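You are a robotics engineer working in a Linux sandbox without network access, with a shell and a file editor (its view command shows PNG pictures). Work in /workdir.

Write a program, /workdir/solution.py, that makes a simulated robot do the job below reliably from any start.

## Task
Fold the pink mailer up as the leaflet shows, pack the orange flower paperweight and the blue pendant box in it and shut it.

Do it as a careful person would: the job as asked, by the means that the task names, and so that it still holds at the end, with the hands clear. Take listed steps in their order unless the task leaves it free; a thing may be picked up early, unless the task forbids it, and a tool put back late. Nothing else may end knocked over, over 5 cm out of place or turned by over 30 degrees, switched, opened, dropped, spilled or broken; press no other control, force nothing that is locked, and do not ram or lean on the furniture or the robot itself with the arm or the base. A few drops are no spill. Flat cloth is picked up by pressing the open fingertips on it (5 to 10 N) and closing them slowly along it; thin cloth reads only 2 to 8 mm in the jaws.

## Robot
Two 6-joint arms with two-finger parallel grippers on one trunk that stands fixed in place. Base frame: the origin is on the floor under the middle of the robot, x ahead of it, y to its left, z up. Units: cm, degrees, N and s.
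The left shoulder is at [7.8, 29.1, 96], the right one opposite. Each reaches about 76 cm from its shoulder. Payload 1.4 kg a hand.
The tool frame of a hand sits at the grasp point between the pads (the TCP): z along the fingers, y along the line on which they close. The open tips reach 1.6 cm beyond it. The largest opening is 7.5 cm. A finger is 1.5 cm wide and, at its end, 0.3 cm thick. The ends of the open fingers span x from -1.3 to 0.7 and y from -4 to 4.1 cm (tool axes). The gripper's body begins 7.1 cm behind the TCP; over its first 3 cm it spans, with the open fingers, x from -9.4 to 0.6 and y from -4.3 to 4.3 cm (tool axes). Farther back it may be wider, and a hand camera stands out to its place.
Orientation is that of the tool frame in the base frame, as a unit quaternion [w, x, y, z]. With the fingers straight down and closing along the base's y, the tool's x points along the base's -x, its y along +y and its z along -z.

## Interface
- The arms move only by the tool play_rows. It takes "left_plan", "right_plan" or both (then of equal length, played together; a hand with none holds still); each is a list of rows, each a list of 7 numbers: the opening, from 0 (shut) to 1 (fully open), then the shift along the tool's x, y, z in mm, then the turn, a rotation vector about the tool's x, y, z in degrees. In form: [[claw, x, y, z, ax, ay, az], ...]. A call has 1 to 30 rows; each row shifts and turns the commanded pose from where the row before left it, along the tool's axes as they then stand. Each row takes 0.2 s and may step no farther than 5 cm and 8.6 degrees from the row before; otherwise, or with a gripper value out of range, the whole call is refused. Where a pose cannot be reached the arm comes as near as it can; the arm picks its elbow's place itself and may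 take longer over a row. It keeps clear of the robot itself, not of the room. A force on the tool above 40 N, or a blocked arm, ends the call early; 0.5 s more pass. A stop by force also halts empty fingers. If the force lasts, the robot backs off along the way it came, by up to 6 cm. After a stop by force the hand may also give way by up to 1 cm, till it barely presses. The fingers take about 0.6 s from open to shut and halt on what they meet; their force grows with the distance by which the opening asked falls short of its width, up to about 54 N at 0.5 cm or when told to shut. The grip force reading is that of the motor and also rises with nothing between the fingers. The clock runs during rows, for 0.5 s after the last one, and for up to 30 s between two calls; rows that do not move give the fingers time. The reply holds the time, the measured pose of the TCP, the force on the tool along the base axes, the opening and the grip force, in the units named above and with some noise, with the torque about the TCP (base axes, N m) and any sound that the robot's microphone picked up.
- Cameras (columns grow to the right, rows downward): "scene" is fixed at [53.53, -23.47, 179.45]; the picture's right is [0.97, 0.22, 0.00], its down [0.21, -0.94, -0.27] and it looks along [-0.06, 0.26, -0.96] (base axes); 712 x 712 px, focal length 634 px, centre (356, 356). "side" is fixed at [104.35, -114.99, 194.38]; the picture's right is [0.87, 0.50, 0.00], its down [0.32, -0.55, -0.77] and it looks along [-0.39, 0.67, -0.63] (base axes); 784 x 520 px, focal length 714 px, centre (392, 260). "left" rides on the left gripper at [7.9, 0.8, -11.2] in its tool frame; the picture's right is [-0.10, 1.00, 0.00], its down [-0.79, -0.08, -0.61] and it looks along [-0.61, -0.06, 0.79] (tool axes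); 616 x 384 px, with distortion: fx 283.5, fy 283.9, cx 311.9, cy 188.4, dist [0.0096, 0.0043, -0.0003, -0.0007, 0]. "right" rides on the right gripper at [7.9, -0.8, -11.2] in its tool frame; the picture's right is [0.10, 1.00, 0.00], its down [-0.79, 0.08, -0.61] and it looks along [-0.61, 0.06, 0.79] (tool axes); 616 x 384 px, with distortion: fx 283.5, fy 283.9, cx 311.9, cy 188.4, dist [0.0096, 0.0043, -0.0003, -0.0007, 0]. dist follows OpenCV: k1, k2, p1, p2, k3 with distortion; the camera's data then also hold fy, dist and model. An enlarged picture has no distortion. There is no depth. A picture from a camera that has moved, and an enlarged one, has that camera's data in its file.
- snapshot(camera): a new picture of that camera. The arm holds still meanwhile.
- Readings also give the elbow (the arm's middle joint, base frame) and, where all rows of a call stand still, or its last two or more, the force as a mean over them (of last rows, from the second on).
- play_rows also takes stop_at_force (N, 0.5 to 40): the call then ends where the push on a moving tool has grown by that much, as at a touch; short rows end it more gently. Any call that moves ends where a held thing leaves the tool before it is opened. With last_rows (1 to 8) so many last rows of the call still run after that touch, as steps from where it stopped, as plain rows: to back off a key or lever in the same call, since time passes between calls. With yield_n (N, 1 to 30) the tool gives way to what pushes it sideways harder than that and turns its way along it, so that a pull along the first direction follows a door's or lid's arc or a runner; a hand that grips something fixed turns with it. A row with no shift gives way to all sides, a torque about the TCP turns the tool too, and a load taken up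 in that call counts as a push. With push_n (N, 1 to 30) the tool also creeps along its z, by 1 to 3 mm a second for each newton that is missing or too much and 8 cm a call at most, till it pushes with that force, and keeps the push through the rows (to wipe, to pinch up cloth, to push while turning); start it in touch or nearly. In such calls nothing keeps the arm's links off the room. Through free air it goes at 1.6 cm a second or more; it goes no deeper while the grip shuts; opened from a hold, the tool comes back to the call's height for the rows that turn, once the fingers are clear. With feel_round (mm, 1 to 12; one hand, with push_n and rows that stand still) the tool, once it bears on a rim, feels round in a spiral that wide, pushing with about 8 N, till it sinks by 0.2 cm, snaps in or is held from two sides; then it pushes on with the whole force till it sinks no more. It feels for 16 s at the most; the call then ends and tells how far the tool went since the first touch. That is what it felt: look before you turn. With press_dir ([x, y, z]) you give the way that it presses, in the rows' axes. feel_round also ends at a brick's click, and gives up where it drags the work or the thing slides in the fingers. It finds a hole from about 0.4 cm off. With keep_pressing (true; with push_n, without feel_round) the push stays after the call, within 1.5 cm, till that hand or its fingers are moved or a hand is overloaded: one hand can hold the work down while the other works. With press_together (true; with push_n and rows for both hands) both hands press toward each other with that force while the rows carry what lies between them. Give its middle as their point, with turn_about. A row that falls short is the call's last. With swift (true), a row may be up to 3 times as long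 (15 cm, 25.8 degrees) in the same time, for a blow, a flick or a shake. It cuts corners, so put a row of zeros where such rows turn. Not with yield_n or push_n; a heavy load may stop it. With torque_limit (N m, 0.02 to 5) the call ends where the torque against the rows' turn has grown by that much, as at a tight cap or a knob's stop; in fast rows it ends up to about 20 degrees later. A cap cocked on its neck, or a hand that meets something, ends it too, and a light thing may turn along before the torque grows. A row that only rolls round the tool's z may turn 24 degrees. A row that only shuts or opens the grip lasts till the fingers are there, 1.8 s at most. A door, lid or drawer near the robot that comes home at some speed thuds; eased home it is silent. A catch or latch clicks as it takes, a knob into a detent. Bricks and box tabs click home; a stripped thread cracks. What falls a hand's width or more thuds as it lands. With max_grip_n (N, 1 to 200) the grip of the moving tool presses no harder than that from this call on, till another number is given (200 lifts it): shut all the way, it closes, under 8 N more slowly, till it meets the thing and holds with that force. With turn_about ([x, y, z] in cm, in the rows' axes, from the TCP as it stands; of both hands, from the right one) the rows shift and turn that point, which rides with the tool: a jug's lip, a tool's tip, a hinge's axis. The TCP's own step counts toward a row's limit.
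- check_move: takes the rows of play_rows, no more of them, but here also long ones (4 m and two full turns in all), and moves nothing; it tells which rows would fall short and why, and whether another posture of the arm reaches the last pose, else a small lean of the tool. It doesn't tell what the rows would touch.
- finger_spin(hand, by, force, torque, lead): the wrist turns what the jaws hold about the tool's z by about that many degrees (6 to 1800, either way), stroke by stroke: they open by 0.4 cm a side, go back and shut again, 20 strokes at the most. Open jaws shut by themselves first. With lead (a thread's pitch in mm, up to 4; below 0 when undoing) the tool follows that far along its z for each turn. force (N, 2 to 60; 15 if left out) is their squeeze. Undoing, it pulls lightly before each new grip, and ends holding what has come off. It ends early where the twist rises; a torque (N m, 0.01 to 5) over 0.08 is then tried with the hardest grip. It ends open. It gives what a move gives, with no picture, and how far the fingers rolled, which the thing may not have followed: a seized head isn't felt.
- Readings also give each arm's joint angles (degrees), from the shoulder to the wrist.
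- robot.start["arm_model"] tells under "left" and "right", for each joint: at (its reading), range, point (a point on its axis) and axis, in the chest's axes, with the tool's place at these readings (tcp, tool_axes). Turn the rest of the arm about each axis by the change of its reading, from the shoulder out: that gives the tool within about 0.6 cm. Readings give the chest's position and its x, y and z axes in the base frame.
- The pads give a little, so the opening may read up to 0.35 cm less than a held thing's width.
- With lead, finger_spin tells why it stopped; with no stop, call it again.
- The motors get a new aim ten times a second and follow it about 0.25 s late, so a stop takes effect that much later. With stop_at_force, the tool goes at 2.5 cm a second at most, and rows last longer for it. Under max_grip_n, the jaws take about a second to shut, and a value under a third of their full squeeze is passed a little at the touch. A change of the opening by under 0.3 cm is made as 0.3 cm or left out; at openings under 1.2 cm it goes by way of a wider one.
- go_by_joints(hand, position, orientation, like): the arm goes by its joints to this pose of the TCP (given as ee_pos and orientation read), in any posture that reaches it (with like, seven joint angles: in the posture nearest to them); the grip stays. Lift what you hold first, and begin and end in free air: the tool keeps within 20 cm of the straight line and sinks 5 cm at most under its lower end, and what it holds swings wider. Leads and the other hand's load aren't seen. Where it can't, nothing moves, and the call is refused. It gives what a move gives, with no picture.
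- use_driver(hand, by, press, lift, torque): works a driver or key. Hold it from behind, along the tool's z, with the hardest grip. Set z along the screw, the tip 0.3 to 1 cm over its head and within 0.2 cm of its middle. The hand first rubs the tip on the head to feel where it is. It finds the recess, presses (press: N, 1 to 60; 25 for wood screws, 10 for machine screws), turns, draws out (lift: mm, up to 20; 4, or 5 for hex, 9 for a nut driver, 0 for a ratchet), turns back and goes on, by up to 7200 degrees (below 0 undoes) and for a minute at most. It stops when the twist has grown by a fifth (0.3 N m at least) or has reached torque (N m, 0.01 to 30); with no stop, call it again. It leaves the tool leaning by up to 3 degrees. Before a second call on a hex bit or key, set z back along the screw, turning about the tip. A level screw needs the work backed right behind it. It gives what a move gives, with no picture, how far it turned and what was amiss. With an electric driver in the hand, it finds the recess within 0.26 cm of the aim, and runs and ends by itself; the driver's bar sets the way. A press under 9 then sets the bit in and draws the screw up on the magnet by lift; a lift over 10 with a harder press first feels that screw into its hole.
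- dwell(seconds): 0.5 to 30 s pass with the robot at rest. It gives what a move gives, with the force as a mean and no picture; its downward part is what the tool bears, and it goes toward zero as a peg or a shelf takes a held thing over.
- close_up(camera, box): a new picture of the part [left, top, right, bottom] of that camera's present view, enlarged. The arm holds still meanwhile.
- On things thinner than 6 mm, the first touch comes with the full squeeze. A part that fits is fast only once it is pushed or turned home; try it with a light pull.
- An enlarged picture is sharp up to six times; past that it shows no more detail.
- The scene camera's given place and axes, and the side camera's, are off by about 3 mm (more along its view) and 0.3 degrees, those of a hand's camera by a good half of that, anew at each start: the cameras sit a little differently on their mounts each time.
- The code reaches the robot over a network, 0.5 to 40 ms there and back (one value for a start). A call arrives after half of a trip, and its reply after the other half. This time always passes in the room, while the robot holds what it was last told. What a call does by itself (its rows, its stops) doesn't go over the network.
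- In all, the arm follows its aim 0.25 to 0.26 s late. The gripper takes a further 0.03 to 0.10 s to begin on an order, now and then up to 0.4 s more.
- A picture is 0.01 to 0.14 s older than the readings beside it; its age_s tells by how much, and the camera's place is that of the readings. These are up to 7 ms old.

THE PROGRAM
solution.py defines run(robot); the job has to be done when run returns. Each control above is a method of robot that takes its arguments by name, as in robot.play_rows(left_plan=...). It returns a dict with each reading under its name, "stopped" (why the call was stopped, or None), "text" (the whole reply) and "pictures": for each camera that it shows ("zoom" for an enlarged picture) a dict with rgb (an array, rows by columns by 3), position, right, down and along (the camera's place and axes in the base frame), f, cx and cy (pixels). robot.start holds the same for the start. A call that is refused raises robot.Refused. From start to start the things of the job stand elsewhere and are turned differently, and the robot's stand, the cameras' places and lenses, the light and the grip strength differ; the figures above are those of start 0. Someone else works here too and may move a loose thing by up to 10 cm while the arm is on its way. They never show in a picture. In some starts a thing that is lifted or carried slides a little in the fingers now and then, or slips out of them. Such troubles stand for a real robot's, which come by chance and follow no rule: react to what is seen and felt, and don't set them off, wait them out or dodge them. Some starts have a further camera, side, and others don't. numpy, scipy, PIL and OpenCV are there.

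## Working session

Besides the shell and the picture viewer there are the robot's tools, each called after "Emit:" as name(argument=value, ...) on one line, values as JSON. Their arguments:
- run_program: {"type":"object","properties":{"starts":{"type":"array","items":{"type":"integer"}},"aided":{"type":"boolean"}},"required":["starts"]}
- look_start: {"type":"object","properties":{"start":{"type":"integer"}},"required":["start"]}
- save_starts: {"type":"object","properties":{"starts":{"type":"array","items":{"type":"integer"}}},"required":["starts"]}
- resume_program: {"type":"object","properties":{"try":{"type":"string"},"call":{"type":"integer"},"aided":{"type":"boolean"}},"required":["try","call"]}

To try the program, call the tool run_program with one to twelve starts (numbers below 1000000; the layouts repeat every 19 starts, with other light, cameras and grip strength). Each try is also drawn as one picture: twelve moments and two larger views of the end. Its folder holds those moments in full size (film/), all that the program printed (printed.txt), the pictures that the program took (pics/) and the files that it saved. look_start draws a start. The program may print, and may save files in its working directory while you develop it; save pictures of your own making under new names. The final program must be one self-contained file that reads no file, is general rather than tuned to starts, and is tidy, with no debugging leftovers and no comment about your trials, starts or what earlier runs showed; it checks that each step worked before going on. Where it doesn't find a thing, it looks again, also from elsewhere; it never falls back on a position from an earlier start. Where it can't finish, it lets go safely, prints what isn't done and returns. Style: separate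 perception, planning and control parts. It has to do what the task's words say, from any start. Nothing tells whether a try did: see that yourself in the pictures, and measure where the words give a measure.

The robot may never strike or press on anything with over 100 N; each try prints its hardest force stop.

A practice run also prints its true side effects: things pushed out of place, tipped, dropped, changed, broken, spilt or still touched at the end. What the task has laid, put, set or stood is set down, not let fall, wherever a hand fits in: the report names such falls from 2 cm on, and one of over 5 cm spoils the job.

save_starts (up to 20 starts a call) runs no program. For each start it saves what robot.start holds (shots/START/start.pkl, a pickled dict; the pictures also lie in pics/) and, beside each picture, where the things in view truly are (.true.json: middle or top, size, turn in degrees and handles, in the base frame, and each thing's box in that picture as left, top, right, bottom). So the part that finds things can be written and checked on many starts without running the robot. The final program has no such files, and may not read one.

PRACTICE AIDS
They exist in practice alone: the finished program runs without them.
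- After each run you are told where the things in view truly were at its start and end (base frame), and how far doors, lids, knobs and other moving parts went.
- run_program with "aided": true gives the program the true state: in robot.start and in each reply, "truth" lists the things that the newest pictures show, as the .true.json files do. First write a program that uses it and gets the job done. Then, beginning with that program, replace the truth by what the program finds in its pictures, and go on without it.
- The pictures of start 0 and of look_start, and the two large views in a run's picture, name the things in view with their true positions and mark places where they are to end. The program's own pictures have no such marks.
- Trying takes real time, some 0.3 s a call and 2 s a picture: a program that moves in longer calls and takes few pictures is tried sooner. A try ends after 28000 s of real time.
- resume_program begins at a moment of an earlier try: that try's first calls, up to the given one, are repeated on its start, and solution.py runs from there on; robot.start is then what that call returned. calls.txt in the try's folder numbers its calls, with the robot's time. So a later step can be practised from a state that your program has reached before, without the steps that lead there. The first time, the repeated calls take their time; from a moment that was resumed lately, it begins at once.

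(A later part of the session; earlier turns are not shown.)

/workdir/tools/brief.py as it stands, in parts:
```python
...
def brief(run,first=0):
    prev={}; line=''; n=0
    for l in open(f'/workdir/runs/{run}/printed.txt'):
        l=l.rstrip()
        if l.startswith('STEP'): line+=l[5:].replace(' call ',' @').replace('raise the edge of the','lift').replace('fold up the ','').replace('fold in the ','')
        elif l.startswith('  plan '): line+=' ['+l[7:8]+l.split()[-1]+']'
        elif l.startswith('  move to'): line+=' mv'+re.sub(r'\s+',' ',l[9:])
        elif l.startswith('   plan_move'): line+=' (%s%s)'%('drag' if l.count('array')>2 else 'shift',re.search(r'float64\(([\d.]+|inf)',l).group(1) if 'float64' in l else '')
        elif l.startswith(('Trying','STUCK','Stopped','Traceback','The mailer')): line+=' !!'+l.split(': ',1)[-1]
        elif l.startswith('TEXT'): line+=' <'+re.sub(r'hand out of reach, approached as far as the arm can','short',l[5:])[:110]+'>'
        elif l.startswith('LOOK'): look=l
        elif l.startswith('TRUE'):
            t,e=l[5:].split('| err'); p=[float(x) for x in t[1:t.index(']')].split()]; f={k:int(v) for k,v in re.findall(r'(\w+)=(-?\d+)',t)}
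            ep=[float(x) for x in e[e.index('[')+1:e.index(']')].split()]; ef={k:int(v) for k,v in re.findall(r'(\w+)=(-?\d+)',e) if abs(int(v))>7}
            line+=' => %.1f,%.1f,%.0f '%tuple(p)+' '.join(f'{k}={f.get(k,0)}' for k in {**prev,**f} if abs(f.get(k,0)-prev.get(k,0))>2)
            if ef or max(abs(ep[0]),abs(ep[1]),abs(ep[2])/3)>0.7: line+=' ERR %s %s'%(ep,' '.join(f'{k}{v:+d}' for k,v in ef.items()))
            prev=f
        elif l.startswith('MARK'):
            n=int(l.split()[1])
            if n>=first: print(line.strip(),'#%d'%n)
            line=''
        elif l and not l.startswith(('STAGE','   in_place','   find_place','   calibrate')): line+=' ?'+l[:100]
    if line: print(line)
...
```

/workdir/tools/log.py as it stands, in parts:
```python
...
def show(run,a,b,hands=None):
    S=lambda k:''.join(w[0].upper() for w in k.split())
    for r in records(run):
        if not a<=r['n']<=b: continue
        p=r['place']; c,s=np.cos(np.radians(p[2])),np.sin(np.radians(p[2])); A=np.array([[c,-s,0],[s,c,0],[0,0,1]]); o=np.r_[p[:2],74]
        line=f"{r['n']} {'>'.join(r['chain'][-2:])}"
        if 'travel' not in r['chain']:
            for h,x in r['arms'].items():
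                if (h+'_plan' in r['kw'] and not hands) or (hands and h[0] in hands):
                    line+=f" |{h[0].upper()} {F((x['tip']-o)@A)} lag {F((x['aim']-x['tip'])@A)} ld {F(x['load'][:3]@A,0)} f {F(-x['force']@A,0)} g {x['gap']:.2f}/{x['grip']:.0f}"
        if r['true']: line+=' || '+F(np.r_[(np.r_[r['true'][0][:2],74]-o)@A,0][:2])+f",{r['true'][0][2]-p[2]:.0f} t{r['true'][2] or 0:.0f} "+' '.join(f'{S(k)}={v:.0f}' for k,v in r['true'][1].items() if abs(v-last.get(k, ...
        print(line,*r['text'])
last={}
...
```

```bash
cd /workdir && for s in 50 53; do echo == $s; python3 tools/brief.py 094_start$s | cut -c1-330; done
```

```text
== 50
=> 32.3,10.8,-57 #66
lift front wall @66 [l1] => 32.6,11.0,-56 FW=20 #81
front wall @81 mv [ 30 9 -38] (drag8.1) => 30.8,9.7,-44 #91
(drag8.1) => 30.4,9.3,-41 #101
[r18] !!the fingertips didn't get behind the front wall => 31.1,8.5,-42 FW=16 #123
front wall @123 [r17] !!the fingertips didn't get behind the front wall => 31.7,7.9,-42 #145
front wall @145 mv [ 30 15 -126] (drag7.6) => 30.9,10.3,-72 #156
(drag6.1) => 30.9,11.8,-89 #166
(drag7.5) => 31.0,13.7,-114 #176
(drag7.5) => 30.7,14.4,-121 #186
mv [ 30 9 -38] (drag7.5) => 31.1,12.2,-92 #199
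(drag6.3) => 32.0,10.9,-75 #209
(drag8.0) => 30.5,9.3,-49 #220
(drag8.2) => 30.3,9.1,-44 #230
[r22] !!the fingertips didn't get behind the front wall => 30.8,8.4,-44 #252
front wall @252 [r21] !!the fingertips didn't get behind the front wall => 31.3,7.7,-44 #273
front wall @273 mv [ 28 9 -30] (drag9.0) => 29.3,9.2,-36 #282
(drag9.0) => 29.1,9.2,-35 #291
[r16] !!the fingertips didn't get behind the front wall => 29.7,8.5,-36 #312
front wall @312 [r15] !!the fingertips didn't get behind the front wall => 30.1,7.7,-35 #333
 !!STUCK failed to fold up the front wall
== 53
<1 ['head pan, tilt: [12.5, 64.4]']> <2 ['head pan, tilt: [12.5, 64.4]']> <4 ['head pan, tilt: [12.5, 64.4]']> <5 ['head pan, tilt: [12.5, 64.4]']> <7 ['head pan, tilt: [12.5, 64.4]']> <8 ['head pan, tilt: [12.5, 64.4]']> <9 ['head pan, tilt: [12.5, 64.4]']> <10 ['head pan, tilt: [12.5, 64.4]']> <13 ['head pan, tilt: [12.5, 64.4
lift front wall @63 [l0] <64 ['head pan, tilt: [12.5, 64.4]']> <66 ['head pan, tilt: [12.5, 64.4]']> <67 ['head pan, tilt: [12.5, 64.4]']> <68 ['head pan, tilt: [12.5, 64.4]']> <69 ['head pan, tilt: [12.5, 64.4]']> <70 ['head pan, tilt: [12.5, 64.4]']> <71 ['head pan, tilt: [12.5, 64.4]']> <72 ['head pan, tilt: [12.5, 64.4]']> <
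front wall @78 [r10] <79 ['head pan, tilt: [12.5, 64.4]']> <81 ['head pan, tilt: [12.5, 64.4]']> <82 ['head pan, tilt: [12.5, 64.4]']> <83 ['head pan, tilt: [12.5, 64.4]']> <84 ['head pan, tilt: [12.5, 64.4]']> <85 ['head pan, tilt: [12.5, 64.4]']> <86 ['head pan, tilt: [12.5, 64.4]']> <87 ['head pan, tilt: [12.5, 64.4]']> <88 [
front wall @100 [r10] <101 ['head pan, tilt: [12.5, 64.4]']> <103 ['head pan, tilt: [12.5, 64.4]']> <104 ['head pan, tilt: [12.5, 64.4]']> <105 ['head pan, tilt: [12.5, 64.4]']> <106 ['head pan, tilt: [12.5, 64.4]']> <107 ['head pan, tilt: [12.5, 64.4]']> <108 ['head pan, tilt: [12.5, 64.4]']> <109 ['head pan, tilt: [12.5, 64.4]
front wall @134 mv [ 24 15 -30] (drag9.7) <135 ['head pan, tilt: [12.5, 64.4]']> <136 ['head pan, tilt: [12.5, 64.4]']> <138 ['head pan, tilt: [12.5, 64.4]']> <139 ['head pan, tilt: [12.5, 64.4]']> <140 ['head pan, tilt: [12.5, 64.4]']> <141 ['head pan, tilt: [12.5, 64.4]']> => 25.2,14.7,-27  ERR [-0.22, -0.08, -0.18] LFE+56 #14
[r9] <146 ['head pan, tilt: [12.5, 64.4]']> <148 ['head pan, tilt: [12.5, 64.4]']> <149 ['head pan, tilt: [12.5, 64.4]']> <150 ['head pan, tilt: [12.5, 64.4]']> <151 ['head pan, tilt: [12.5, 64.4]']> <152 ['head pan, tilt: [12.5, 64.4]']> <153 ['head pan, tilt: [12.5, 64.4]']> <154 ['head pan, tilt: [12.5, 64.4]']> <155 ['head p
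raise the edge of a back ear @179 mv [ 29.15 16.41 -85.85] (shift0.3) <180 ['head pan, tilt: [12.5, 64.4]']> <182 ['head pan, tilt: [12.5, 64.4]']> <183 ['head pan, tilt: [12.5, 64.4]']> <184 ['head pan, tilt: [12.5, 64.4]']> <185 ['head pan, tilt: [12.5, 64.4]']> <186 ['head pan, tilt: [12.5, 64.4]']> <187 ['head pan, tilt: [12
(drag9.0) <193 ['head pan, tilt: [12.5, 64.4]']> <194 ['head pan, tilt: [12.5, 64.4]']> <196 ['head pan, tilt: [12.5, 64.4]']> <197 ['head pan, tilt: [12.5, 64.4]']> <198 ['head pan, tilt: [12.5, 64.4]']> <199 ['head pan, tilt: [12.5, 64.4]']> => 29.6,15.7,-82 #203
[l54] <204 ['head pan, tilt: [12.5, 64.4]']> <206 ['head pan, tilt: [12.5, 64.4]']> <207 ['head pan, tilt: [12.5, 64.4]']> <208 ['head pan, tilt: [12.5, 64.4]']> <209 ['head pan, tilt: [12.5, 64.4]']> <210 ['head pan, tilt: [12.5, 64.4]']> <211 ['head pan, tilt: [12.5, 64.4]']> <212 ['head pan, tilt: [12.5, 64.4]']> <213 ['head 
back wall @218 mv [ 31.02 17.74 -96.51] (shift4.9) <219 ['head pan, tilt: [12.5, 64.4]']> <221 ['head pan, tilt: [12.5, 64.4]']> <222 ['head pan, tilt: [12.5, 64.4]']> <223 ['head pan, tilt: [12.5, 64.4]']> <224 ['head pan, tilt: [12.5, 64.4]']> <225 ['head pan, tilt: [12.5, 64.4]']> <226 ['head pan, tilt: [12.5, 64.4]']> <227 [
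mv [ 31.02 17.74 -96.51] [r85] <233 ['head pan, tilt: [12.5, 64.4]']> <235 ['head pan, tilt: [12.5, 64.4]']> <236 ['head pan, tilt: [12.5, 64.4]']> <237 ['head pan, tilt: [12.5, 64.4]']> <238 ['head pan, tilt: [12.5, 64.4]']> <239 ['head pan, tilt: [12.5, 64.4]']> <240 ['head pan, tilt: [12.5, 64.4]']> <241 ['head pan, tilt: [12
lift left inner wall @264 [l6] <265 ['head pan, tilt: [12.5, 64.4]']> <267 ['head pan, tilt: [12.5, 64.4]']> <268 ['head pan, tilt: [12.5, 64.4]']> <269 ['head pan, tilt: [12.5, 64.4]']> <270 ['head pan, tilt: [12.5, 64.4]']> <271 ['head pan, tilt: [12.5, 64.4]']> <272 ['head pan, tilt: [12.5, 64.4]']> <273 ['head pan, tilt: [12
lift right inner wall @279 mv [ 32 21 -86] (shift0.1) <280 ['head pan, tilt: [12.5, 64.4]']> <282 ['head pan, tilt: [12.5, 64.4]']> <283 ['head pan, tilt: [12.5, 64.4]']> <284 ['head pan, tilt: [12.5, 64.4]']> <285 ['head pan, tilt: [12.5, 64.4]']> <286 ['head pan, tilt: [12.5, 64.4]']> <287 ['head pan, tilt: [12.5, 64.4]']> <28
[l7] <294 ['head pan, tilt: [12.5, 64.4]']> <296 ['head pan, tilt: [12.5, 64.4]']> <297 ['head pan, tilt: [12.5, 64.4]']> <298 ['head pan, tilt: [12.5, 64.4]']> <299 ['head pan, tilt: [12.5, 64.4]']> <300 ['head pan, tilt: [12.5, 64.4]']> <301 ['head pan, tilt: [12.5, 64.4]']> <302 ['head pan, tilt: [12.5, 64.4]']> <303 ['head p
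left front ear @308 [l14] <309 ['head pan, tilt: [12.5, 64.4]']> <311 ['head pan, tilt: [12.5, 64.4]']> <312 ['head pan, tilt: [12.5, 64.4]']> <313 ['head pan, tilt: [12.5, 64.4]']> <314 ['head pan, tilt: [12.5, 64.4]']> <315 ['head pan, tilt: [12.5, 64.4]']> <316 ['head pan, tilt: [12.5, 64.4]']> <317 ['head pan, tilt: [12.5, 6
right front ear @343 mv [ 33 23 -74] (shift0.1) <344 ['head pan, tilt: [12.5, 64.4]']> <346 ['head pan, tilt: [12.5, 64.4]']> <347 ['head pan, tilt: [12.5, 64.4]']> <348 ['head pan, tilt: [12.5, 64.4]']> <349 ['head pan, tilt: [12.5, 64.4]']> <350 ['head pan, tilt: [12.5, 64.4]']> <351 ['head pan, tilt: [12.5, 64.4]']> <352 ['he
[r9] <358 ['head pan, tilt: [12.5, 64.4]']> <360 ['head pan, tilt: [12.5, 64.4]']> <361 ['head pan, tilt: [12.5, 64.4]']> <362 ['head pan, tilt: [12.5, 64.4]']> <363 ['head pan, tilt: [12.5, 64.4]']> <364 ['head pan, tilt: [12.5, 64.4]']> <365 ['head pan, tilt: [12.5, 64.4]']> <366 ['head pan, tilt: [12.5, 64.4]']> <367 ['head p
right back ear @392 [r7] <393 ['head pan, tilt: [12.5, 64.4]']> <395 ['head pan, tilt: [12.5, 64.4]']> <396 ['head pan, tilt: [12.5, 64.4]']> <397 ['head pan, tilt: [12.5, 64.4]']> <398 ['head pan, tilt: [12.5, 64.4]']> <399 ['head pan, tilt: [12.5, 64.4]']> <400 ['head pan, tilt: [12.5, 64.4]']> <401 ['head pan, tilt: [12.5, 64
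left back ear @422 mv [ 33 23 -66] (shift0.1) <423 ['head pan, tilt: [12.5, 64.4]']> <425 ['head pan, tilt: [12.5, 64.4]']> <426 ['head pan, tilt: [12.5, 64.4]']> <427 ['head pan, tilt: [12.5, 64.4]']> <428 ['head pan, tilt: [12.5, 64.4]']> <429 ['head pan, tilt: [12.5, 64.4]']> <430 ['head pan, tilt: [12.5, 64.4]']> <431 ['head
[l19] <437 ['head pan, tilt: [12.5, 64.4]']> <439 ['head pan, tilt: [12.5, 64.4]']> <440 ['head pan, tilt: [12.5, 64.4]']> <441 ['head pan, tilt: [12.5, 64.4]']> <442 ['head pan, tilt: [12.5, 64.4]']> <443 ['head pan, tilt: [12.5, 64.4]']> <444 ['head pan, tilt: [12.5, 64.4]']> <445 ['head pan, tilt: [12.5, 64.4]']> <446 ['head 
roll in the right side @470 mv [ 37.92 18.29 -104.53] (shift0.1) <471 ['head pan, tilt: [12.5, 64.4]']> <473 ['head pan, tilt: [12.5, 64.4]']> <474 ['head pan, tilt: [12.5, 64.4]']> <475 ['head pan, tilt: [12.5, 64.4]']> <476 ['head pan, tilt: [12.5, 64.4]']> <477 ['head pan, tilt: [12.5, 64.4]']> <478 ['head pan, tilt: [12.5, 6
mv [ 38.85 17.43 -105.96] !!the arms can't get at it => 38.1,18.6,-104  ERR [-0.3, -0.04, -0.19] LLW+25 #488
roll in the right side @488 mv [ 38.39 21.47 -86.72] (shift0.1) <489 ['head pan, tilt: [12.5, 64.4]']> <491 ['head pan, tilt: [12.5, 64.4]']> <492 ['head pan, tilt: [12.5, 64.4]']> <493 ['head pan, tilt: [12.5, 64.4]']> <494 ['head pan, tilt: [12.5, 64.4]']> <495 ['head pan, tilt: [12.5, 64.4]']> <496 ['head pan, tilt: [12.5, 64
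mv [ 38.14 19.47 -102.87] (shift0.1) <503 ['head pan, tilt: [12.5, 64.4]']> <505 ['head pan, tilt: [12.5, 64.4]']> <506 ['head pan, tilt: [12.5, 64.4]']> <507 ['head pan, tilt: [12.5, 64.4]']> <508 ['head pan, tilt: [12.5, 64.4]']> <509 ['head pan, tilt: [12.5, 64.4]']> <510 ['head pan, tilt: [12.5, 64.4]']> <511 ['head pan, til
!!the arms can't get at it => 38.3,19.8,-101 #520
roll in the right side @520 mv [ 37.32 21.57 -59.4 ] (shift0.1) <521 ['head pan, tilt: [12.5, 64.4]']> <523 ['head pan, tilt: [12.5, 64.4]']> <524 ['head pan, tilt: [12.5, 64.4]']> <525 ['head pan, tilt: [12.5, 64.4]']> <526 ['head pan, tilt: [12.5, 64.4]']> <527 ['head pan, tilt: [12.5, 64.4]']> <528 ['head pan, tilt: [12.5, 64
(shift0.1) <535 ['head pan, tilt: [12.5, 64.4]']> <537 ['head pan, tilt: [12.5, 64.4]']> <538 ['head pan, tilt: [12.5, 64.4]']> <539 ['head pan, tilt: [12.5, 64.4]']> <540 ['head pan, tilt: [12.5, 64.4]']> <541 ['head pan, tilt: [12.5, 64.4]']> <542 ['head pan, tilt: [12.5, 64.4]']> <543 ['head pan, tilt: [12.5, 64.4]']> <544 ['
mv [ 36.77 22.18 -90.31] (shift0.1) <549 ['head pan, tilt: [12.5, 64.4]']> <551 ['head pan, tilt: [12.5, 64.4]']> <552 ['head pan, tilt: [12.5, 64.4]']> <553 ['head pan, tilt: [12.5, 64.4]']> <554 ['head pan, tilt: [12.5, 64.4]']> <555 ['head pan, tilt: [12.5, 64.4]']> <556 ['head pan, tilt: [12.5, 64.4]']> <557 ['head pan, tilt
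!!the arms can't get at it => 37.0,22.2,-90 #566
roll in the right side @566 mv [ 38.43 18.06 -105.39] (shift0.1) <567 ['head pan, tilt: [12.5, 64.4]']> <568 ['head pan, tilt: [12.5, 64.4]']> <569 ['head pan, tilt: [12.5, 64.4]']> <570 ['head pan, tilt: [12.5, 64.4]']> <571 ['head pan, tilt: [12.5, 64.4]']> <572 ['head pan, tilt: [12.5, 64.4]']> <573 ['head pan, tilt: [12.5, 6
mv [ 38.37 21.42 -92.99] (shift0.1) <580 ['head pan, tilt: [12.5, 64.4]']> <581 ['head pan, tilt: [12.5, 64.4]']> <582 ['head pan, tilt: [12.5, 64.4]']> <583 ['head pan, tilt: [12.5, 64.4]']> <584 ['head pan, tilt: [12.5, 64.4]']> <585 ['head pan, tilt: [12.5, 64.4]']> <586 ['head pan, tilt: [12.5, 64.4]']> <587 ['head pan, tilt
!!the arms can't get at it => 38.6,21.4,-94  ERR [-0.34, -0.02, 0.11] LLW+13 #595
roll in the right side @595 mv [ 42.64 17.89 -58.68] (shift0.1) <596 ['head pan, tilt: [12.5, 64.4]']> <597 ['head pan, tilt: [12.5, 64.4]']> <598 ['head pan, tilt: [12.5, 64.4]']> <599 ['head pan, tilt: [12.5, 64.4]']> <600 ['head pan, tilt: [12.5, 64.4]']> <601 ['head pan, tilt: [12.5, 64.4]']> <602 ['head pan, tilt: [12.5, 64
(shift0.1) <609 ['head pan, tilt: [12.5, 64.4]']> <610 ['head pan, tilt: [12.5, 64.4]']> <611 ['head pan, tilt: [12.5, 64.4]']> <612 ['head pan, tilt: [12.5, 64.4]']> <613 ['head pan, tilt: [12.5, 64.4]']> <614 ['head pan, tilt: [12.5, 64.4]']> <615 ['head pan, tilt: [12.5, 64.4]']> <616 ['head pan, tilt: [12.5, 64.4]']> => 34.4
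(shift0.1) <621 ['head pan, tilt: [12.5, 64.4]']> <622 ['head pan, tilt: [12.5, 64.4]']> <623 ['head pan, tilt: [12.5, 64.4]']> <624 ['head pan, tilt: [12.5, 64.4]']> <625 ['head pan, tilt: [12.5, 64.4]']> <626 ['head pan, tilt: [12.5, 64.4]']> <627 ['head pan, tilt: [12.5, 64.4]']> <628 ['head pan, tilt: [12.5, 64.4]']> => 42.8
[r40] <633 ['head pan, tilt: [12.5, 64.4]']> <634 ['head pan, tilt: [12.5, 64.4]']> <635 ['head pan, tilt: [12.5, 64.4]']> <636 ['head pan, tilt: [12.5, 64.4]']> <637 ['head pan, tilt: [12.5, 64.4]']> <638 ['head pan, tilt: [12.5, 64.4]']> <639 ['head pan, tilt: [12.5, 64.4]']> <640 ['head pan, tilt: [12.5, 64.4]']> <641 ['head 
roll in the right side @706 [r27] <707 ['head pan, tilt: [12.5, 64.4]']> <708 ['head pan, tilt: [12.5, 64.4]']> <709 ['head pan, tilt: [12.5, 64.4]']> <710 ['head pan, tilt: [12.5, 64.4]']> <711 ['head pan, tilt: [12.5, 64.4]']> <712 ['head pan, tilt: [12.5, 64.4]']> <713 ['head pan, tilt: [12.5, 64.4]']> <714 ['head pan, tilt: 
roll in the left side @743 mv [ 43 14 -82] (shift0.1) <744 ['head pan, tilt: [12.5, 64.4]']> <746 ['head pan, tilt: [12.5, 64.4]']> <747 ['head pan, tilt: [12.5, 64.4]']> <748 ['head pan, tilt: [12.5, 64.4]']> <749 ['head pan, tilt: [12.5, 64.4]']> <750 ['head pan, tilt: [12.5, 64.4]']> <751 ['head pan, tilt: [12.5, 64.4]']> <75
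[l28] <757 ['head pan, tilt: [12.5, 64.4]']> <759 ['head pan, tilt: [12.5, 64.4]']> <760 ['head pan, tilt: [12.5, 64.4]']> <761 ['head pan, tilt: [12.5, 64.4]']> <762 ['head pan, tilt: [12.5, 64.4]']> <763 ['head pan, tilt: [12.5, 64.4]']> <764 ['head pan, tilt: [12.5, 64.4]']> <765 ['head pan, tilt: [12.5, 64.4]']> <766 ['head 
[l9] <819 ['head pan, tilt: [12.5, 64.4]']> <821 ['head pan, tilt: [12.5, 64.4]']> <822 ['head pan, tilt: [12.5, 64.4]']> <824 ['head pan, tilt: [12.5, 64.4]']> <825 ['head pan, tilt: [12.5, 64.4]']> <826 ['head pan, tilt: [12.5, 64.4]']> <827 ['head pan, tilt: [12.5, 64.4]']> <828 ['head pan, tilt: [12.5, 64.4]']> <829 ['head p
<838 ['head pan, tilt: [12.5, 64.4]']> <840 ['head pan, tilt: [12.5, 64.4]']> [r10] <842 ['head pan, tilt: [12.5, 64.4]']> <844 ['head pan, tilt: [12.5, 64.4]']> <845 ['head pan, tilt: [12.5, 64.4]']> <846 ['head pan, tilt: [12.5, 64.4]']> <848 ['head pan, tilt: [12.5, 64.4]']> <849 ['head pan, tilt: [12.5, 64.4]']> <850 ['head 
<862 ['head pan, tilt: [12.5, 64.4]']> <864 ['head pan, tilt: [12.5, 64.4]']>bend the left lid wing @865 [l12] <866 ['head pan, tilt: [12.5, 64.4]']> <868 ['head pan, tilt: [12.5, 64.4]']> <869 ['head pan, tilt: [12.5, 64.4]']> <870 ['head pan, tilt: [12.5, 64.4]']> <871 ['head pan, tilt: [12.5, 64.4]']> <872 ['head pan, tilt: [
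left lid wing @886 [l10] <887 ['head pan, tilt: [12.5, 64.4]']> <889 ['head pan, tilt: [12.5, 64.4]']> <890 ['head pan, tilt: [12.5, 64.4]']> <891 ['head pan, tilt: [12.5, 64.4]']> <892 ['head pan, tilt: [12.5, 64.4]']> <893 ['head pan, tilt: [12.5, 64.4]']> <894 ['head pan, tilt: [12.5, 64.4]']> <895 ['head pan, tilt: [12.5, 64
bend the right lid wing @909 [r16] <910 ['head pan, tilt: [12.5, 64.4]']> <912 ['head pan, tilt: [12.5, 64.4]']> <913 ['head pan, tilt: [12.5, 64.4]']> <914 ['head pan, tilt: [12.5, 64.4]']> <915 ['head pan, tilt: [12.5, 64.4]']> <916 ['head pan, tilt: [12.5, 64.4]']> <917 ['head pan, tilt: [12.5, 64.4]']> <918 ['head pan, tilt:
right lid wing @931 [r18] <932 ['head pan, tilt: [12.5, 64.4]']> <934 ['head pan, tilt: [12.5, 64.4]']> <935 ['head pan, tilt: [12.5, 64.4]']> <936 ['head pan, tilt: [12.5, 64.4]']> <937 ['head pan, tilt: [12.5, 64.4]']> <938 ['head pan, tilt: [12.5, 64.4]']> <939 ['head pan, tilt: [12.5, 64.4]']> <940 ['head pan, tilt: [12.5, 6
bend the tuck flap @956 [r23] <957 ['head pan, tilt: [12.5, 64.4]']> <959 ['head pan, tilt: [12.5, 64.4]']> <960 ['head pan, tilt: [12.5, 64.4]']> <961 ['head pan, tilt: [12.5, 64.4]']> <962 ['head pan, tilt: [12.5, 64.4]']> <963 ['head pan, tilt: [12.5, 64.4]']> <964 ['head pan, tilt: [12.5, 64.4]']> <965 ['head pan, tilt: [12.
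tuck flap @980 [l8] <981 ['head pan, tilt: [12.5, 64.4]']> <983 ['head pan, tilt: [12.5, 64.4]']> <984 ['head pan, tilt: [12.5, 64.4]']> <985 ['head pan, tilt: [12.5, 64.4]']> <986 ['head pan, tilt: [12.5, 64.4]']> <987 ['head pan, tilt: [12.5, 64.4]']> <988 ['head pan, tilt: [12.5, 64.4]']> <989 ['head pan, tilt: [12.5, 64.4]']
tuck flap @996 [l6] <997 ['head pan, tilt: [12.5, 64.4]']> <999 ['head pan, tilt: [12.5, 64.4]']> <1000 ['head pan, tilt: [12.5, 64.4]']> <1001 ['head pan, tilt: [12.5, 64.4]']> <1002 ['head pan, tilt: [12.5, 64.4]']> <1003 ['head pan, tilt: [12.5, 64.4]']> <1004 ['head pan, tilt: [12.5, 64.4]']> <1005 ['head pan, tilt: [12.5, 6
shut the lid @1013 [l0] <1014 ['head pan, tilt: [12.5, 64.4]']> <1016 ['head pan, tilt: [12.5, 64.4]']> <1017 ['head pan, tilt: [12.5, 64.4]']> <1018 ['head pan, tilt: [12.5, 64.4]']> <1019 ['head pan, tilt: [12.5, 64.4]']> <1020 ['head pan, tilt: [12.5, 64.4]']> <1021 ['head pan, tilt: [12.5, 64.4]']> <1022 ['head pan, tilt: [1
 !!STUCK the tuck flap sticks out
```

```bash
cd /workdir && for s in 55 56; do echo == $s; python3 tools/brief.py 094_start$s | cut -c1-330; done
```

```text
== 55
=> 38.3,10.7,-7 #58
lift front wall @58 [l0] => 38.3,11.3,-7 FW=19 #73
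front wall @73 [r6] => 38.9,10.9,-7 FW=96 RFE=-43 LFE=-43 #114
raise the edge of a back ear @114 mv [ 34 9 -70] (shift0.2) => 33.8,8.6,-27 #127
(shift0.1) => 34.0,9.1,-70 #140
[l28] => 33.6,10.1,-69 RBE=18 #155
back wall @155 [r28] => 33.7,10.5,-67 RBE=33 BW=23 #187
back wall @187 [r18] => 33.8,10.7,-65 BW=31 #211
lift left inner wall @211 [l14] => 34.2,10.1,-64 BW=24 LIW=20 #226
lift right inner wall @226 [r2] => 34.3,10.1,-64 RIW=22 #241
left front ear @241 mv [ 41 11 -90] (shift0.1) => 41.0,10.9,-90 #254
mv [ 43 11 -106] (shift0.1) => 42.8,10.9,-106 #268
[l4] => 42.7,11.0,-106 FW=86 LFE=93 #303
right front ear @303 [r16] => 42.8,11.1,-105 RFE=94 #338
right back ear @338 [r3] => 42.8,11.1,-105 RBE=89 #365
left back ear @365 mv [ 33 8 -74] (shift0.1) => 33.1,8.4,-74 #378
mv [ 34.36 3.56 -42.33] (shift0.1) => 34.8,3.3,-42 #391
[l95] <400 ['stopped in row 8 (left hand): the force on the tool passed its limit at 51 N (the readings are from afte> !!an arm was stopped by what it met => 34.5,3.1,-42 #411
left back ear @411 mv [ 33.55 2.96 -64.72] (shift0.2) => 33.8,2.9,-64 #424
mv [ 34.19 10.24 -41.79] (shift0.1) => 34.5,10.0,-42 #436
!!the arms can't get at it => 34.5,10.0,-42 #440
left back ear @440 mv [ 28.05 6.69 -53.19] (shift0.3) => 27.7,5.7,-53 FW=85 ERR [-0.41, 0.01, 0.35] BW-23 RFE-80 LFE-105 #455
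mv [ 34.27 4.37 -51.35] (shift0.5) !!the right hand missed the card => 28.1,6.2,-51  ERR [-0.43, -0.06, -0.38] BW-24 RFE-80 LFE-92 #467
left front ear @467 mv [ 33 11 -82] (shift0.3) => 32.6,11.0,-82 FW=79 ERR [-0.16, 0.36, 0.19] BW-14 L+13 LFE-92 #483
mv [ 39 11 -82] (shift0.2) => 38.3,10.7,-85  ERR [-0.4, 0.17, 0.47] FW+16 BW-22 RFE-91 LFE-92 #499
[l9] !!the mailer isn't where it was => 39.0,12.5,-92  ERR [-0.41, 0.13, 0.22] FW+17 BW-22 RFE-93 LFE-93 #507
left front ear @507 mv [ 33 11 -82] (shift0.1) => 33.4,11.0,-82 FW=82 ERR [-0.61, 0.15, 0.22] FW+17 BW-26 RFE-91 LFE-91 #523
[l8] !!the mailer isn't where it was => 33.0,11.6,-85  ERR [-0.57, 0.16, -0.21] FW+17 BW-26 RFE-91 LFE-92 #531
left front ear @531 [l6] => 32.1,10.5,-84 FW=87 RFE=90 ERR [-0.59, 0.14, 0.02] FW+12 BW-27 RFE-88 LFE-91 #562
left front ear @562 mv [ 33 14 -98] (shift0.2) => 33.5,13.6,-98  ERR [-0.62, 0.31, 0.17] FW+15 BW-27 RFE-90 LFE-94 #575
[l17] => 32.5,15.7,-96 RFE=28 LFE=98 ERR [-0.15, 0.21, -0.37] BW-13 L+18 RFE-27 #606
right front ear @606 [r9] => 32.3,15.8,-96 RFE=100 ERR [-0.11, 0.24, 0.07] BW-9 L+13 #639
left back ear @639 mv [ 33.22 2.76 -64.77] (shift0.1) => 33.0,9.6,-80  ERR [-0.14, 0.21, 0.37] L+8 #652
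(shift0.1) => 33.4,2.4,-65 #664
mv [ 31.72 13.21 -32.33] (shift0.1) => 32.0,13.2,-32 #676
!!the arms can't get at it => 32.0,13.2,-32 #680
left back ear @680 mv [ 34.53 4.39 -33.58] (shift0.1) => 33.9,1.9,-32 FW=87 ERR [-0.34, -0.15, -0.31] FW-14 BW-24 RFE-66 ROW+14 RIW-18 LFE-93 #695
(shift0.6) !!the right hand missed the card => 33.9,1.9,-32  ERR [-0.33, -0.12, -0.3] FW-13 BW-25 RFE-78 LFE-88 #708
left front ear @708 mv [ 33 11 -82] (shift0.7) !!the right hand missed the card => 33.9,1.9,-32  ERR [-0.34, -0.11, -0.33] FW-16 BW-25 RFE-68 ROW+15 RIW-18 LFE-82 #720
 !!STUCK failed to fold in the left front ear
== 56
=> 46.5,23.8,-114 #66
lift front wall @66 mv [ 40 15 -78] (drag6.5) => 41.9,21.4,-99 #77
(drag6.2) => 40.2,16.2,-82 #88
(drag6.1) => 40.1,15.4,-80 #98
[l5] => 39.7,15.1,-80 #113
lift front wall @113 [l4] <120 ['stopped in row 1 (left hand): the force on the tool passed its limit at 40 N (the readings are from afte> !!an arm was stopped by what it met => 42.2,15.3,-79 #129
lift front wall @129 mv [ 38 12 -78] (drag6.1) => 38.7,12.4,-79 #139
[l3] => 39.7,12.4,-79 FW=19 #154
front wall @154 [r20] => 39.7,12.4,-79 FW=33 #182
front wall @182 [r22] => 39.9,12.2,-79 FW=88 RFE=-15 LFE=-15 #212
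raise the edge of a back ear @212 [l15] => 39.8,11.6,-79 LBE=14 #226
back wall @226 [l15] => 40.1,11.5,-81 LBE=29 BW=36 #258
back wall @258 [l10] => 40.2,11.4,-82 BW=47 #280
lift left inner wall @280 [l4] => 40.4,10.9,-81 LIW=20 #295
lift right inner wall @295 [l11] => 40.3,11.9,-82 RIW=19 #310
left front ear @310 [l7] => 40.2,11.8,-82 LFE=87 #344
right front ear @344 [r3] => 40.1,11.9,-82 RFE=90 #378
right back ear @378 [r17] => 40.3,11.7,-82 RBE=88 #409
left back ear @409 [l6] => 40.3,11.7,-82 LBE=91 #438
roll in the right side @438 [r29] <489 ['heard: click']> => 40.0,12.0,-83 BW=90 RIW=99 ROW=90 RWT=80 ERR [0.59, 0.25, -0.11] RWT+12 #500
roll in the left side @500 [l23] <547 ['heard: click']> => 40.1,11.9,-84 LOW=90 LIW=98 LWT=81 ERR [0.62, 0.21, 0.53] RFE-11 RWT+11 LFE-8 LBE-58 LWT+14 #558
 !!STUCK the orange flower paperweight isn't to be seen
```

```bash
cd /workdir && sed -i "s/^        l=l.rstrip()$/        l=l.rstrip()\n        if l.startswith('TEXT') and re.fullmatch(r\"TEXT \\\\d+ \\\\['head pan[^']*'\\\\]\",l): continue/" tools/brief.py && sed -i "s/print(line,\*r\['text'\])/print(line,*[t[:90] for t in r['text'] if not t.startswith('head pan')])/" tools/log.py && python3 tools/brief.py 094_start53 700 | cut -c1-300; cat src/dev4.py | head -100
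```

```text
[r40] => 42.5,18.5,-59 BW=51 RIW=61 ROW=65 RWT=50 ERR [-0.38, -0.07, 0.09] RFE-11 ROW-14 #706
roll in the right side @706 [r27] <732 ['head pan, tilt: [12.5, 64.4]', 'heard: click']> => 42.1,18.9,-60 BW=90 ROW=90 RWT=80 RIW=99 ERR [-0.34, -0.03, 0.12] RFE-12 RWT-10 #743
roll in the left side @743 mv [ 43 14 -82] (shift0.1) => 43.4,14.1,-82  ERR [-0.36, -0.06, 0.45] RWT-10 #756
[l28] <805 ['head pan, tilt: [12.5, 64.4]', 'heard: click']> => 43.7,14.0,-82 LFE=90 LIW=99 LOW=90 LWT=80 ERR [-0.34, -0.08, -0.17] RWT-8 LIW+12 #816
[l9] => 43.5,14.3,-83  ERR [-0.37, -0.02, -0.56] RWT-8 LIW+12 #836
[r10] => 43.3,13.9,-82  ERR [-0.34, -0.06, -0.12] RWT-8 LIW+12 #860
bend the left lid wing @865 [l12] => 43.2,13.7,-83 LLW=63 ERR [-0.34, -0.05, 0.17] RWT-8 LIW+12 #886
left lid wing @886 [l10] => 42.9,13.7,-83 LLW=91 ERR [-0.36, -0.04, -0.08] RWT-8 LIW+12 #909
bend the right lid wing @909 [r16] => 42.7,13.6,-83 RLW=63 ERR [-0.35, -0.11, -0.41] LIW+12 #931
right lid wing @931 [r18] => 42.5,13.3,-84 RLW=93 ERR [-0.32, -0.05, 0.13] LIW+12 #956
bend the tuck flap @956 [r23] => 42.7,13.3,-85 TF=44 ERR [-0.28, -0.06, -0.04] LIW+13 #980
tuck flap @980 [l8] => 43.1,13.2,-85 L=27 ERR [-0.33, -0.04, -0.01] LIW+13 #996
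tuck flap @996 [l6] => 50.4,14.0,-84 L=36 TF=50 ERR [-0.42, -0.12, -0.53] LIW+13 #1013
shut the lid @1013 [l0] <1026 ['head pan, tilt: [12.5, 64.4]', 'stopped in row 1 (left hand): the held thing left the tool; the command> => 34.7,13.0,-85 L=26 TF=86 ERR [4.76, 0.3, 0.92] FW-15 BW-81 L+81 TF-82 RBE+14 RWT+13 LFE-17 LBE+11 LOW-14 LIW+12 #1049
 !!STUCK the tuck flap sticks out

import time as _time
def mark(job,name):
    r=job.hands.robot
    open(f'mark_{r.n}.pkl','wb').write(zlib.compress(pickle.dumps((r.n,r.T,_dump(job))))); print('MARK',r.n,name,'stage',job.at,'t',r.t,'real %.0f'%(_time.time()-T0))
T0=_time.time()
class Enough(Exception): pass
class DevJob(Job):
    def look(s,doubtful=()):
        t0=_time.process_time(); s.guess=(s.mailer,list(doubtful)); Job.look(s,doubtful); m=s.mailer; T=s.hands.robot.T
        print('LOOK',m.place,short(m.folds),'cpu %.1f'%(_time.process_time()-t0))
        if 'pink mailer' in T:
            t=true_mailer(s.hands.robot); print('TRUE',t.place,short(t.folds),'| err',m.place-t.place,short({k:m.folds[k]-v for k,v in t.folds.items() if abs(m.folds[k]-v)>3}))
        mark(s,'')
        s.looks=getattr(s,'looks',0)+1
        if s.looks>=LOOKS: raise Enough
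    def get_ready(s):
        Job.get_ready(s)
        if TOUCH: touch_test(s)
    def make_room(s,planner,fav,e=False):
        p=Job.make_room(s,planner,fav,e); print('  plan',p.hand,round(p.cost)); return p
    def move_mailer(s,goal): print('  move to',goal); Job.move_mailer(s,goal)
    def attempt(s,step,e=False): print('STEP',step.name,'call',s.hands.robot.n); Job.attempt(s,step,e)
def spy(cls,name,show):
    f=getattr(cls,name) if not isinstance(cls,dict) else cls[name]
    def g(*a,**k):
        t=_time.process_time(); r=f(*a,**k); print('  ',name,show(a,r),'cpu %.1f'%(_time.process_time()-t)); return r
    cls.__setitem__(name,g) if isinstance(cls,dict) else setattr(cls,name,g)
spy(Eyes,'calibrate',lambda a,r:np.round(np.median(r),2))
spy(globals(),'plan_move',lambda a,r:(r.end,r.hand,round(r.cost,1),[(p[1].tip-a[0].mailer.origin)@a[0].mailer.axes for p in(r.poses,r.hold_poses) if p]))
#lambda a,r:(a[1][-1],round(r.cost,1),[(p[1].tip-a[0].mailer.origin)@a[0].mailer.axes for p in(r.poses,r.hold_poses) if p]))
#lambda a,r:(a[1][-1],r.hand,round(r.cost,1)))
spy(globals(),'find_place',lambda a,r:r)
def _inp(self,mailer):
    view=self.view_of(mailer); seen=fit_place(view,mailer); print('   in_place',seen.place-mailer.place,'%.2f %d'%agreement(view,seen)); self.view_of=lambda m:view
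    r=_inp0(self,mailer); del self.view_of; return r
_inp0=Eyes.in_place; Eyes.in_place=_inp
QUIET=True; TRACE=(); TOUCH=False
_note=Body.note
def _logged(s,reading):
    _note(s,reading); r=s.robot; n,kw=r.n,r.kw
    if not hasattr(r,'T'): return reading
    f=sys._getframe(1); chain=[]; m=None
    while f:
        chain.append(f.f_code.co_name)
        if isinstance(f.f_locals.get('self'),Job) and f.f_locals['self'].scene: m=f.f_locals['self'].mailer
        f=f.f_back
    chain=[c for c in chain[::-1] if hasattr(Hands,c) and c not in('play','move')]
    true=None
    if set(chain)&set(TRACE) and 'travel' not in chain:
        s.eyes.as_given(TRACE_CAM,m.at(0,4,3),20 if TRACE_CAM=='scene' else 0) if TRACE_CAM in s.eyes.lenses else r.close_up(camera='side',box=side_box(r,m))
        if 'pink mailer' in r.T: t=true_mailer(r); true=(t.place,t.folds,r.T['pink mailer'].get('tilt'))
    rec=dict(n=n,t=r.t,kw=kw,chain=chain,place=m and m.place,true=true,text=[l[:160] for l in reading['text'].split('\n') if not l.startswith(('left_','right_','chest','time_s','left joints','right joints','stops so far'))],
        arms={h:dict(tip=a.tip,R=a.pose[1],aim=a.aim.tip,aimR=a.aim.R,load=a.aim.load,agap=a.aim.gap,gap=a.gap,grip=a.grip,force=a.force,q=a.read_joints) for h,a in s.arms.items()})
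    with open('log.pkl','ab') as out: pickle.dump(rec,out)
    return reading
Body.note=_logged
TRACE_CAM='scene'
def side_box(r,m):
    p=SIDE_CAM; d=m.at(0,3,3)-p['position']; z=d@p['along']; u=np.array([p['cx']+p['f']*(d@p['right'])/z,p['cy']+p['f']*(d@p['down'])/z]); k=20*p['f']/z
    return [int(x) for x in (*(u-k),*(u+k))]
LOOKS,UNTIL,FROM=999,99,None
def prepare(job): pass
def run(robot):
    global SIDE_CAM; SIDE_CAM=robot.start.get('pictures',{}).get('side')
    global STATE
    if STATES:
        now={t['name'].replace('pink mailer ',''):t for t in robot.start.get('truth',[])}
        def far(S):
            T=pickle.loads(zlib.decompress(base64.b64decode(S)))[1]
            return sum(np.abs(np.subtract(t.get('centre',0),T[k].get('centre',0))).sum()+abs(t.get('now',0)-T[k].get('now',0)) for k,t in now.items() if k in T)
        STATE=min(STATES,key=far)
    if STATE: job=restore(robot); job.looks=0
    else: job=DevJob(Counted(robot)); job.at=0
    if FROM is not None: job.at=FROM
    if SIDE_CAM is None: SIDE_CAM=getattr(job,'side_cam',None)
    if SIDE_CAM: job.side_cam={k:v for k,v in SIDE_CAM.items() if k!='rgb'}
    try:
        prepare(job)
        for k,(name,stage) in enumerate(job.stages()):
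            if job.at<=k<=UNTIL: job.at=k; print('STAGE',name); stage()
    except Stuck as e: print('STUCK',e); job.hands.release(job.scene)
    except Enough: pass
    if not STATE and QUIET: print('\n'*40)
def touch_test(job):
    H=job.hands; m=job.mailer
    for hand in SIDE:
        for lean in (0,35):
            p=m.at(0,8,CARD); lk=lambda R:((angle_between(-R[...,2],Z)-lean)/6)**2
            plan=plan_alone(job.scene,hand,[Station(on_face(p,Z,2.5),lk,touching=tuple(PANELS)),Station(on_face(p,Z),lk,touching=tuple(PANELS),steady=50)])
            if plan.cost>FAIR: continue
            H.travel(job.scene,hand,plan.poses[0]); a=H.arms[hand]; low=plan.poses[1]; H.move(hand,[low.but(.5*Z)]*2,step=.8); H.trim(hand); z=[]
            for f in (3,6): H.move(hand,[low.but(load=-f*Z)]*3,step=.4); z.append(a.tip[2]-low.tip[2])
            print('TOUCH',hand,angle_between(-low.R[:,2],Z).round(),np.array(z),(a.tip-low.tip)[:2]); H.move(hand,[low,plan.poses[0]])
        H.rest(job.scene)
```

```bash
cd /workdir && python3 tools/log.py 094_start53 981 1030 | cut -c1-200; ls runs/094_start53/film | head -20; ls runs/094_start53/pics | tail -30 | tr '\n' ' '
```

```text
981 approach>travel
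983 squeeze_flap>trim |L 0.2,5.9,20.7 lag -0.2,-0.0,-0.3 ld 0,0,0 f 4,10,4 g 5.49/0
984 squeeze_flap>trim |L -0.1,5.4,19.9 lag 0.1,0.5,0.5 ld 0,0,0 f -1,1,-2 g 5.49/0
985 squeeze_flap>work |L -0.5,3.4,10.9 lag 0.5,0.3,0.6 ld 0,-0,-3 f -2,-8,-3 g 3.51/2
986 steer>work |L -0.5,3.4,10.9 lag 0.5,0.3,0.6 ld 0,-0,-3 f -2,-7,-3 g 3.51/2
987 steer>work |L -0.5,3.5,10.9 lag 0.5,0.3,0.6 ld 0,-0,-2 f -2,-7,-1 g 3.51/3
988 steer>work |L -0.3,3.5,10.9 lag 0.3,0.2,0.5 ld 1,-0,-1 f 0,-3,0 g 3.48/2
989 steer>work |L 0.1,3.5,11.0 lag -0.1,0.2,0.4 ld 1,-0,-0 f 2,2,4 g 3.48/2
990 squeeze_flap>work |L -0.2,-1.1,6.5 lag 0.2,0.2,0.3 ld 0,0,-3 f -1,-2,-7 g 3.60/9
991 squeeze_flap>wait
992 squeeze_flap>work |L -0.0,-3.9,13.5 lag 0.0,-0.0,0.0 ld 0,0,0 f -3,-5,2 g 6.51/0
993 rest>travel
997 approach>travel
999 squeeze_flap>trim |L 0.1,-1.9,18.5 lag -0.1,0.3,0.4 ld 0,0,0 f 3,4,1 g 5.49/0
1000 squeeze_flap>trim |L -0.2,-1.4,18.6 lag 0.2,-0.1,0.3 ld 0,0,0 f 2,3,5 g 5.49/0
1001 squeeze_flap>work |L -0.0,0.6,9.6 lag 0.0,0.3,0.5 ld -0,1,-3 f -1,0,-4 g 3.72/0
1002 steer>work |L -0.0,0.6,9.5 lag 0.0,0.3,0.5 ld -0,1,-3 f -1,1,-5 g 3.72/0
1003 steer>work |L -0.0,0.7,9.6 lag 0.0,0.2,0.5 ld -0,1,-2 f -2,-1,-3 g 3.72/0
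1004 steer>work |L -0.1,0.9,9.6 lag 0.1,-0.0,0.4 ld -0,1,-1 f -3,-2,-1 g 3.72/0
1005 squeeze_flap>work |L -0.8,-2.1,4.8 lag 0.8,1.1,2.0 ld 0,0,-3 f -1,-0,-3 g 3.42/0
1006 squeeze_flap>wait
1007 squeeze_flap>work |L 0.0,-4.1,13.3 lag -0.0,0.0,0.2 ld 0,0,0 f -4,-4,1 g 6.51/0
1008 rest>travel
1014 approach>travel
1016 shut_lid>trim |L 0.5,-1.8,15.6 lag -0.5,-0.5,-0.0 ld 0,0,0 f 4,10,2 g 7.50/0
1017 shut_lid>trim |L -0.3,-2.8,14.8 lag 0.3,0.5,0.8 ld 0,0,0 f -4,-7,-1 g 7.50/0
1018 shut_lid |L 0.0,-2.5,10.8 lag -0.0,0.2,-0.2 ld 0,0,0 f -0,1,-4 g 7.50/0
1019 steer>work |L 0.1,-2.8,9.8 lag -0.1,-0.7,-0.3 ld 0,0,-2 f -2,-8,-4 g 7.29/4
1020 steer>work |L 0.1,-2.9,9.8 lag -0.1,-0.6,-0.3 ld 0,-0,-2 f 1,-3,-4 g 7.29/4
1021 steer>work |L 0.2,-1.0,10.8 lag -0.2,-1.6,-1.3 ld 0,-1,-3 f 3,7,-6 g 6.00/9
1022 steer>work |L 0.2,-0.5,10.9 lag -0.2,-2.1,-1.4 ld 0,-2,-5 f -3,-5,-13 g 5.64/13
1023 steer>work |L 0.3,0.3,11.0 lag -0.3,-2.4,-1.6 ld 0,-3,-8 f 4,4,-11 g 5.13/17
1024 steer>work |L 0.4,0.8,11.0 lag -0.4,-2.8,-1.7 ld 0,-4,-8 f 2,-1,-13 g 4.86/19
1025 steer>work |L -0.4,-2.0,7.5 lag 0.4,0.4,1.8 ld 0,-4,-8 f -0,-2,-5 g 3.51/4
1026 steer>work |L -0.8,-4.1,7.5 lag 0.8,2.5,1.8 ld 0,-4,-5 f 0,-1,-0 g 3.27/2 stopped in row 1 (left hand): the held thing left the tool; the commanded pose is now the 
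1027 steer>work |L -0.8,-4.6,7.6 lag 0.8,3.0,1.6 ld 0,-4,-5 f 2,0,2 g 3.27/2
1028 steer>work |L -0.7,-5.4,7.1 lag 0.7,3.1,0.8 ld 1,-3,-4 f -2,-5,-4 g 3.45/2
1029 steer>work |L -0.1,-3.9,7.3 lag 0.1,1.6,0.6 ld 1,0,-4 f 0,-0,0 g 3.42/2
1030 steer>work |L 0.2,-2.3,6.6 lag -0.2,-0.5,-0.3 ld 1,1,-5 f -2,-7,-4 g 3.51/4
00_0s.png
01_96s.png
02_257s.png
03_603s.png
04_842s.png
05_1089s.png
06_1307s.png
07_1394s.png
08_1552s.png
09_1750s.png
10_2029s.png
11_2233s.png
909_zoom.json 909_zoom.png 926_zoom.json 926_zoom.png 927_zoom.json 927_zoom.png 928_zoom.json 928_zoom.png 930_zoom.json 930_zoom.png 950_zoom.json 950_zoom.png 951_zoom.json 951_zoom.png 952_zoom.json 952_zoom.png 954_zoom.json 954_zoom.png 972_zoom.json 972_zoom.png 973_zoom.json 973_zoom.png 974_zoom.json 974_zoom.png 976_zoom.json 976_zoom.png 998_zoom.json 998_zoom.png 999_zoom.json 999_zoom.png 
```

```bash
cd /workdir && ls runs/094_start53/pics | sort -n | grep png | tail -22 | tr '\n' ' '; for s in 47 49 51 52 54 62 64; do echo; echo == $s; python3 tools/brief.py 094_start$s | grep -E "tuck|shut" | cut -c1-170; done
```

```text
999_zoom.png 1000_zoom.png 1002_zoom.png 1022_zoom.png 1023_zoom.png 1024_zoom.png 1026_zoom.png 1039_zoom.png 1040_zoom.png 1041_zoom.png 1043_zoom.png 1054_zoom.png 1055_scene.png 1056_zoom.png 1057_zoom.png 1058_zoom.png 1060_zoom.png 1090_zoom.png 1091_scene.png 1092_zoom.png 1093_zoom.png 1094_zoom.png 
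== 47
bend the tuck flap @663 mv [ 44 12 -80] (shift4.7) => 44.5,11.8,-80  ERR [-0.22, -0.02, 0.19] RWT-36 RIW+23 LWT-12 #674
tuck flap @721 mv [ 44 12 -80] (shift101.2) => 46.9,22.2,-90  ERR [-0.27, -0.01, -0.14] RWT-35 RIW+23 LWT-11 #732
shut the lid @760 [l0] => 45.9,13.0,-79 L=91 TF=88 ERR [-0.24, 0.05, -0.21] RWT-34 RIW+22 RLW-16 LWT-12 LLW-23 #787

== 49
bend the tuck flap @690 mv [ 38 27 -80] (shift4.5) => 38.1,17.6,-80  ERR [0.2, 0.15, -0.19] LWT+12 #703
tuck flap @738 [l11] <748 ['stopped in row 4 (left hand): the held thing left the tool; the commanded pose is now the measured one']> => 38.1,26.1,-79 L=32 TF=77 ERR [0.2
shut the lid @757 [l0] => 39.0,26.5,-79 L=91 TF=88 ERR [0.18, 0.19, -0.08] TF+16 RLW-22 LWT+11 #783

== 51
bend the tuck flap @675 [r16] => 43.1,17.5,-85 LWT=88 LIW=91 TF=50 ERR [-0.53, 0.0, 0.2] LWT-19 LIW+30 #699
tuck flap @699 [l9] <709 ['stopped in row 15 (left hand): the held thing left the tool; the commanded pose is now the measured one'> => 43.3,16.7,-85 TF=80 L=31 ERR [-0.5
shut the lid @719 [l0] => 43.8,16.9,-85 L=90 TF=89 ERR [-0.55, -0.1, -0.35] LWT-19 LIW+31 LLW-25 #744

== 52
bend the tuck flap @740 [r21] => 40.4,17.7,-86 RLW=86 TF=47 ERR [-0.48, -0.23, 0.25] RIW+18 LWT-11 LIW+21 #764
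tuck flap @764 [l7] => 40.0,17.2,-86 L=33 TF=80 ERR [-0.43, -0.25, 0.25] RIW+18 LWT-10 LIW+21 #779
shut the lid @779 [l0] => 40.7,17.3,-86 L=90 TF=89 ERR [-0.47, -0.24, -0.13] RIW+18 RLW-20 LWT-10 LIW+21 LLW-22 #803

== 54
bend the tuck flap @702 [r22] => 45.0,6.0,-81 TF=44 ERR [-0.86, 0.27, 0.88] LIW+10 #726
tuck flap @726 [l12] <736 ['stopped in row 22 (left hand): the held thing left the tool; the commanded pose is now the measured one'> => 44.9,5.8,-85 TF=78 L=25 ERR [-0.8
shut the lid @746 [l0] => 45.6,5.7,-83 L=91 TF=88 ERR [-0.86, 0.22, 0.43] RWT+8 RLW-17 LIW+11 LLW-26 #773

== 62
bend the tuck flap @798 [r22] => 40.5,19.1,-87 TF=44 ERR [0.36, 0.07, 0.06] RWT-33 #820
tuck flap @820 [l14] <830 ['stopped in row 1 (left hand): the held thing left the tool; the commanded pose is now the measured one']> => 41.0,18.5,-87 L=34 TF=80 ERR [0.3
shut the lid @837 [l0] => 42.2,18.7,-87 L=91 TF=88 ERR [0.32, 0.04, -0.27] TF+35 RWT-33 RLW-18 LLW-21 #863

== 64
bend the tuck flap @662 [r20] => 42.5,13.6,-85 TF=50 ERR [-0.23, 0.24, 0.08] RWT+8 LWT+10 #685
tuck flap @685 [l7] => 42.0,12.9,-86 TF=78 L=28 ERR [-0.19, 0.17, -0.14] RWT+9 LWT+10 #701
shut the lid @701 [l0] => 42.9,13.0,-87 L=91 TF=89 ERR [-0.21, 0.19, 0.06] RWT+8 RLW-17 LWT+10 LLW-24 #727
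```

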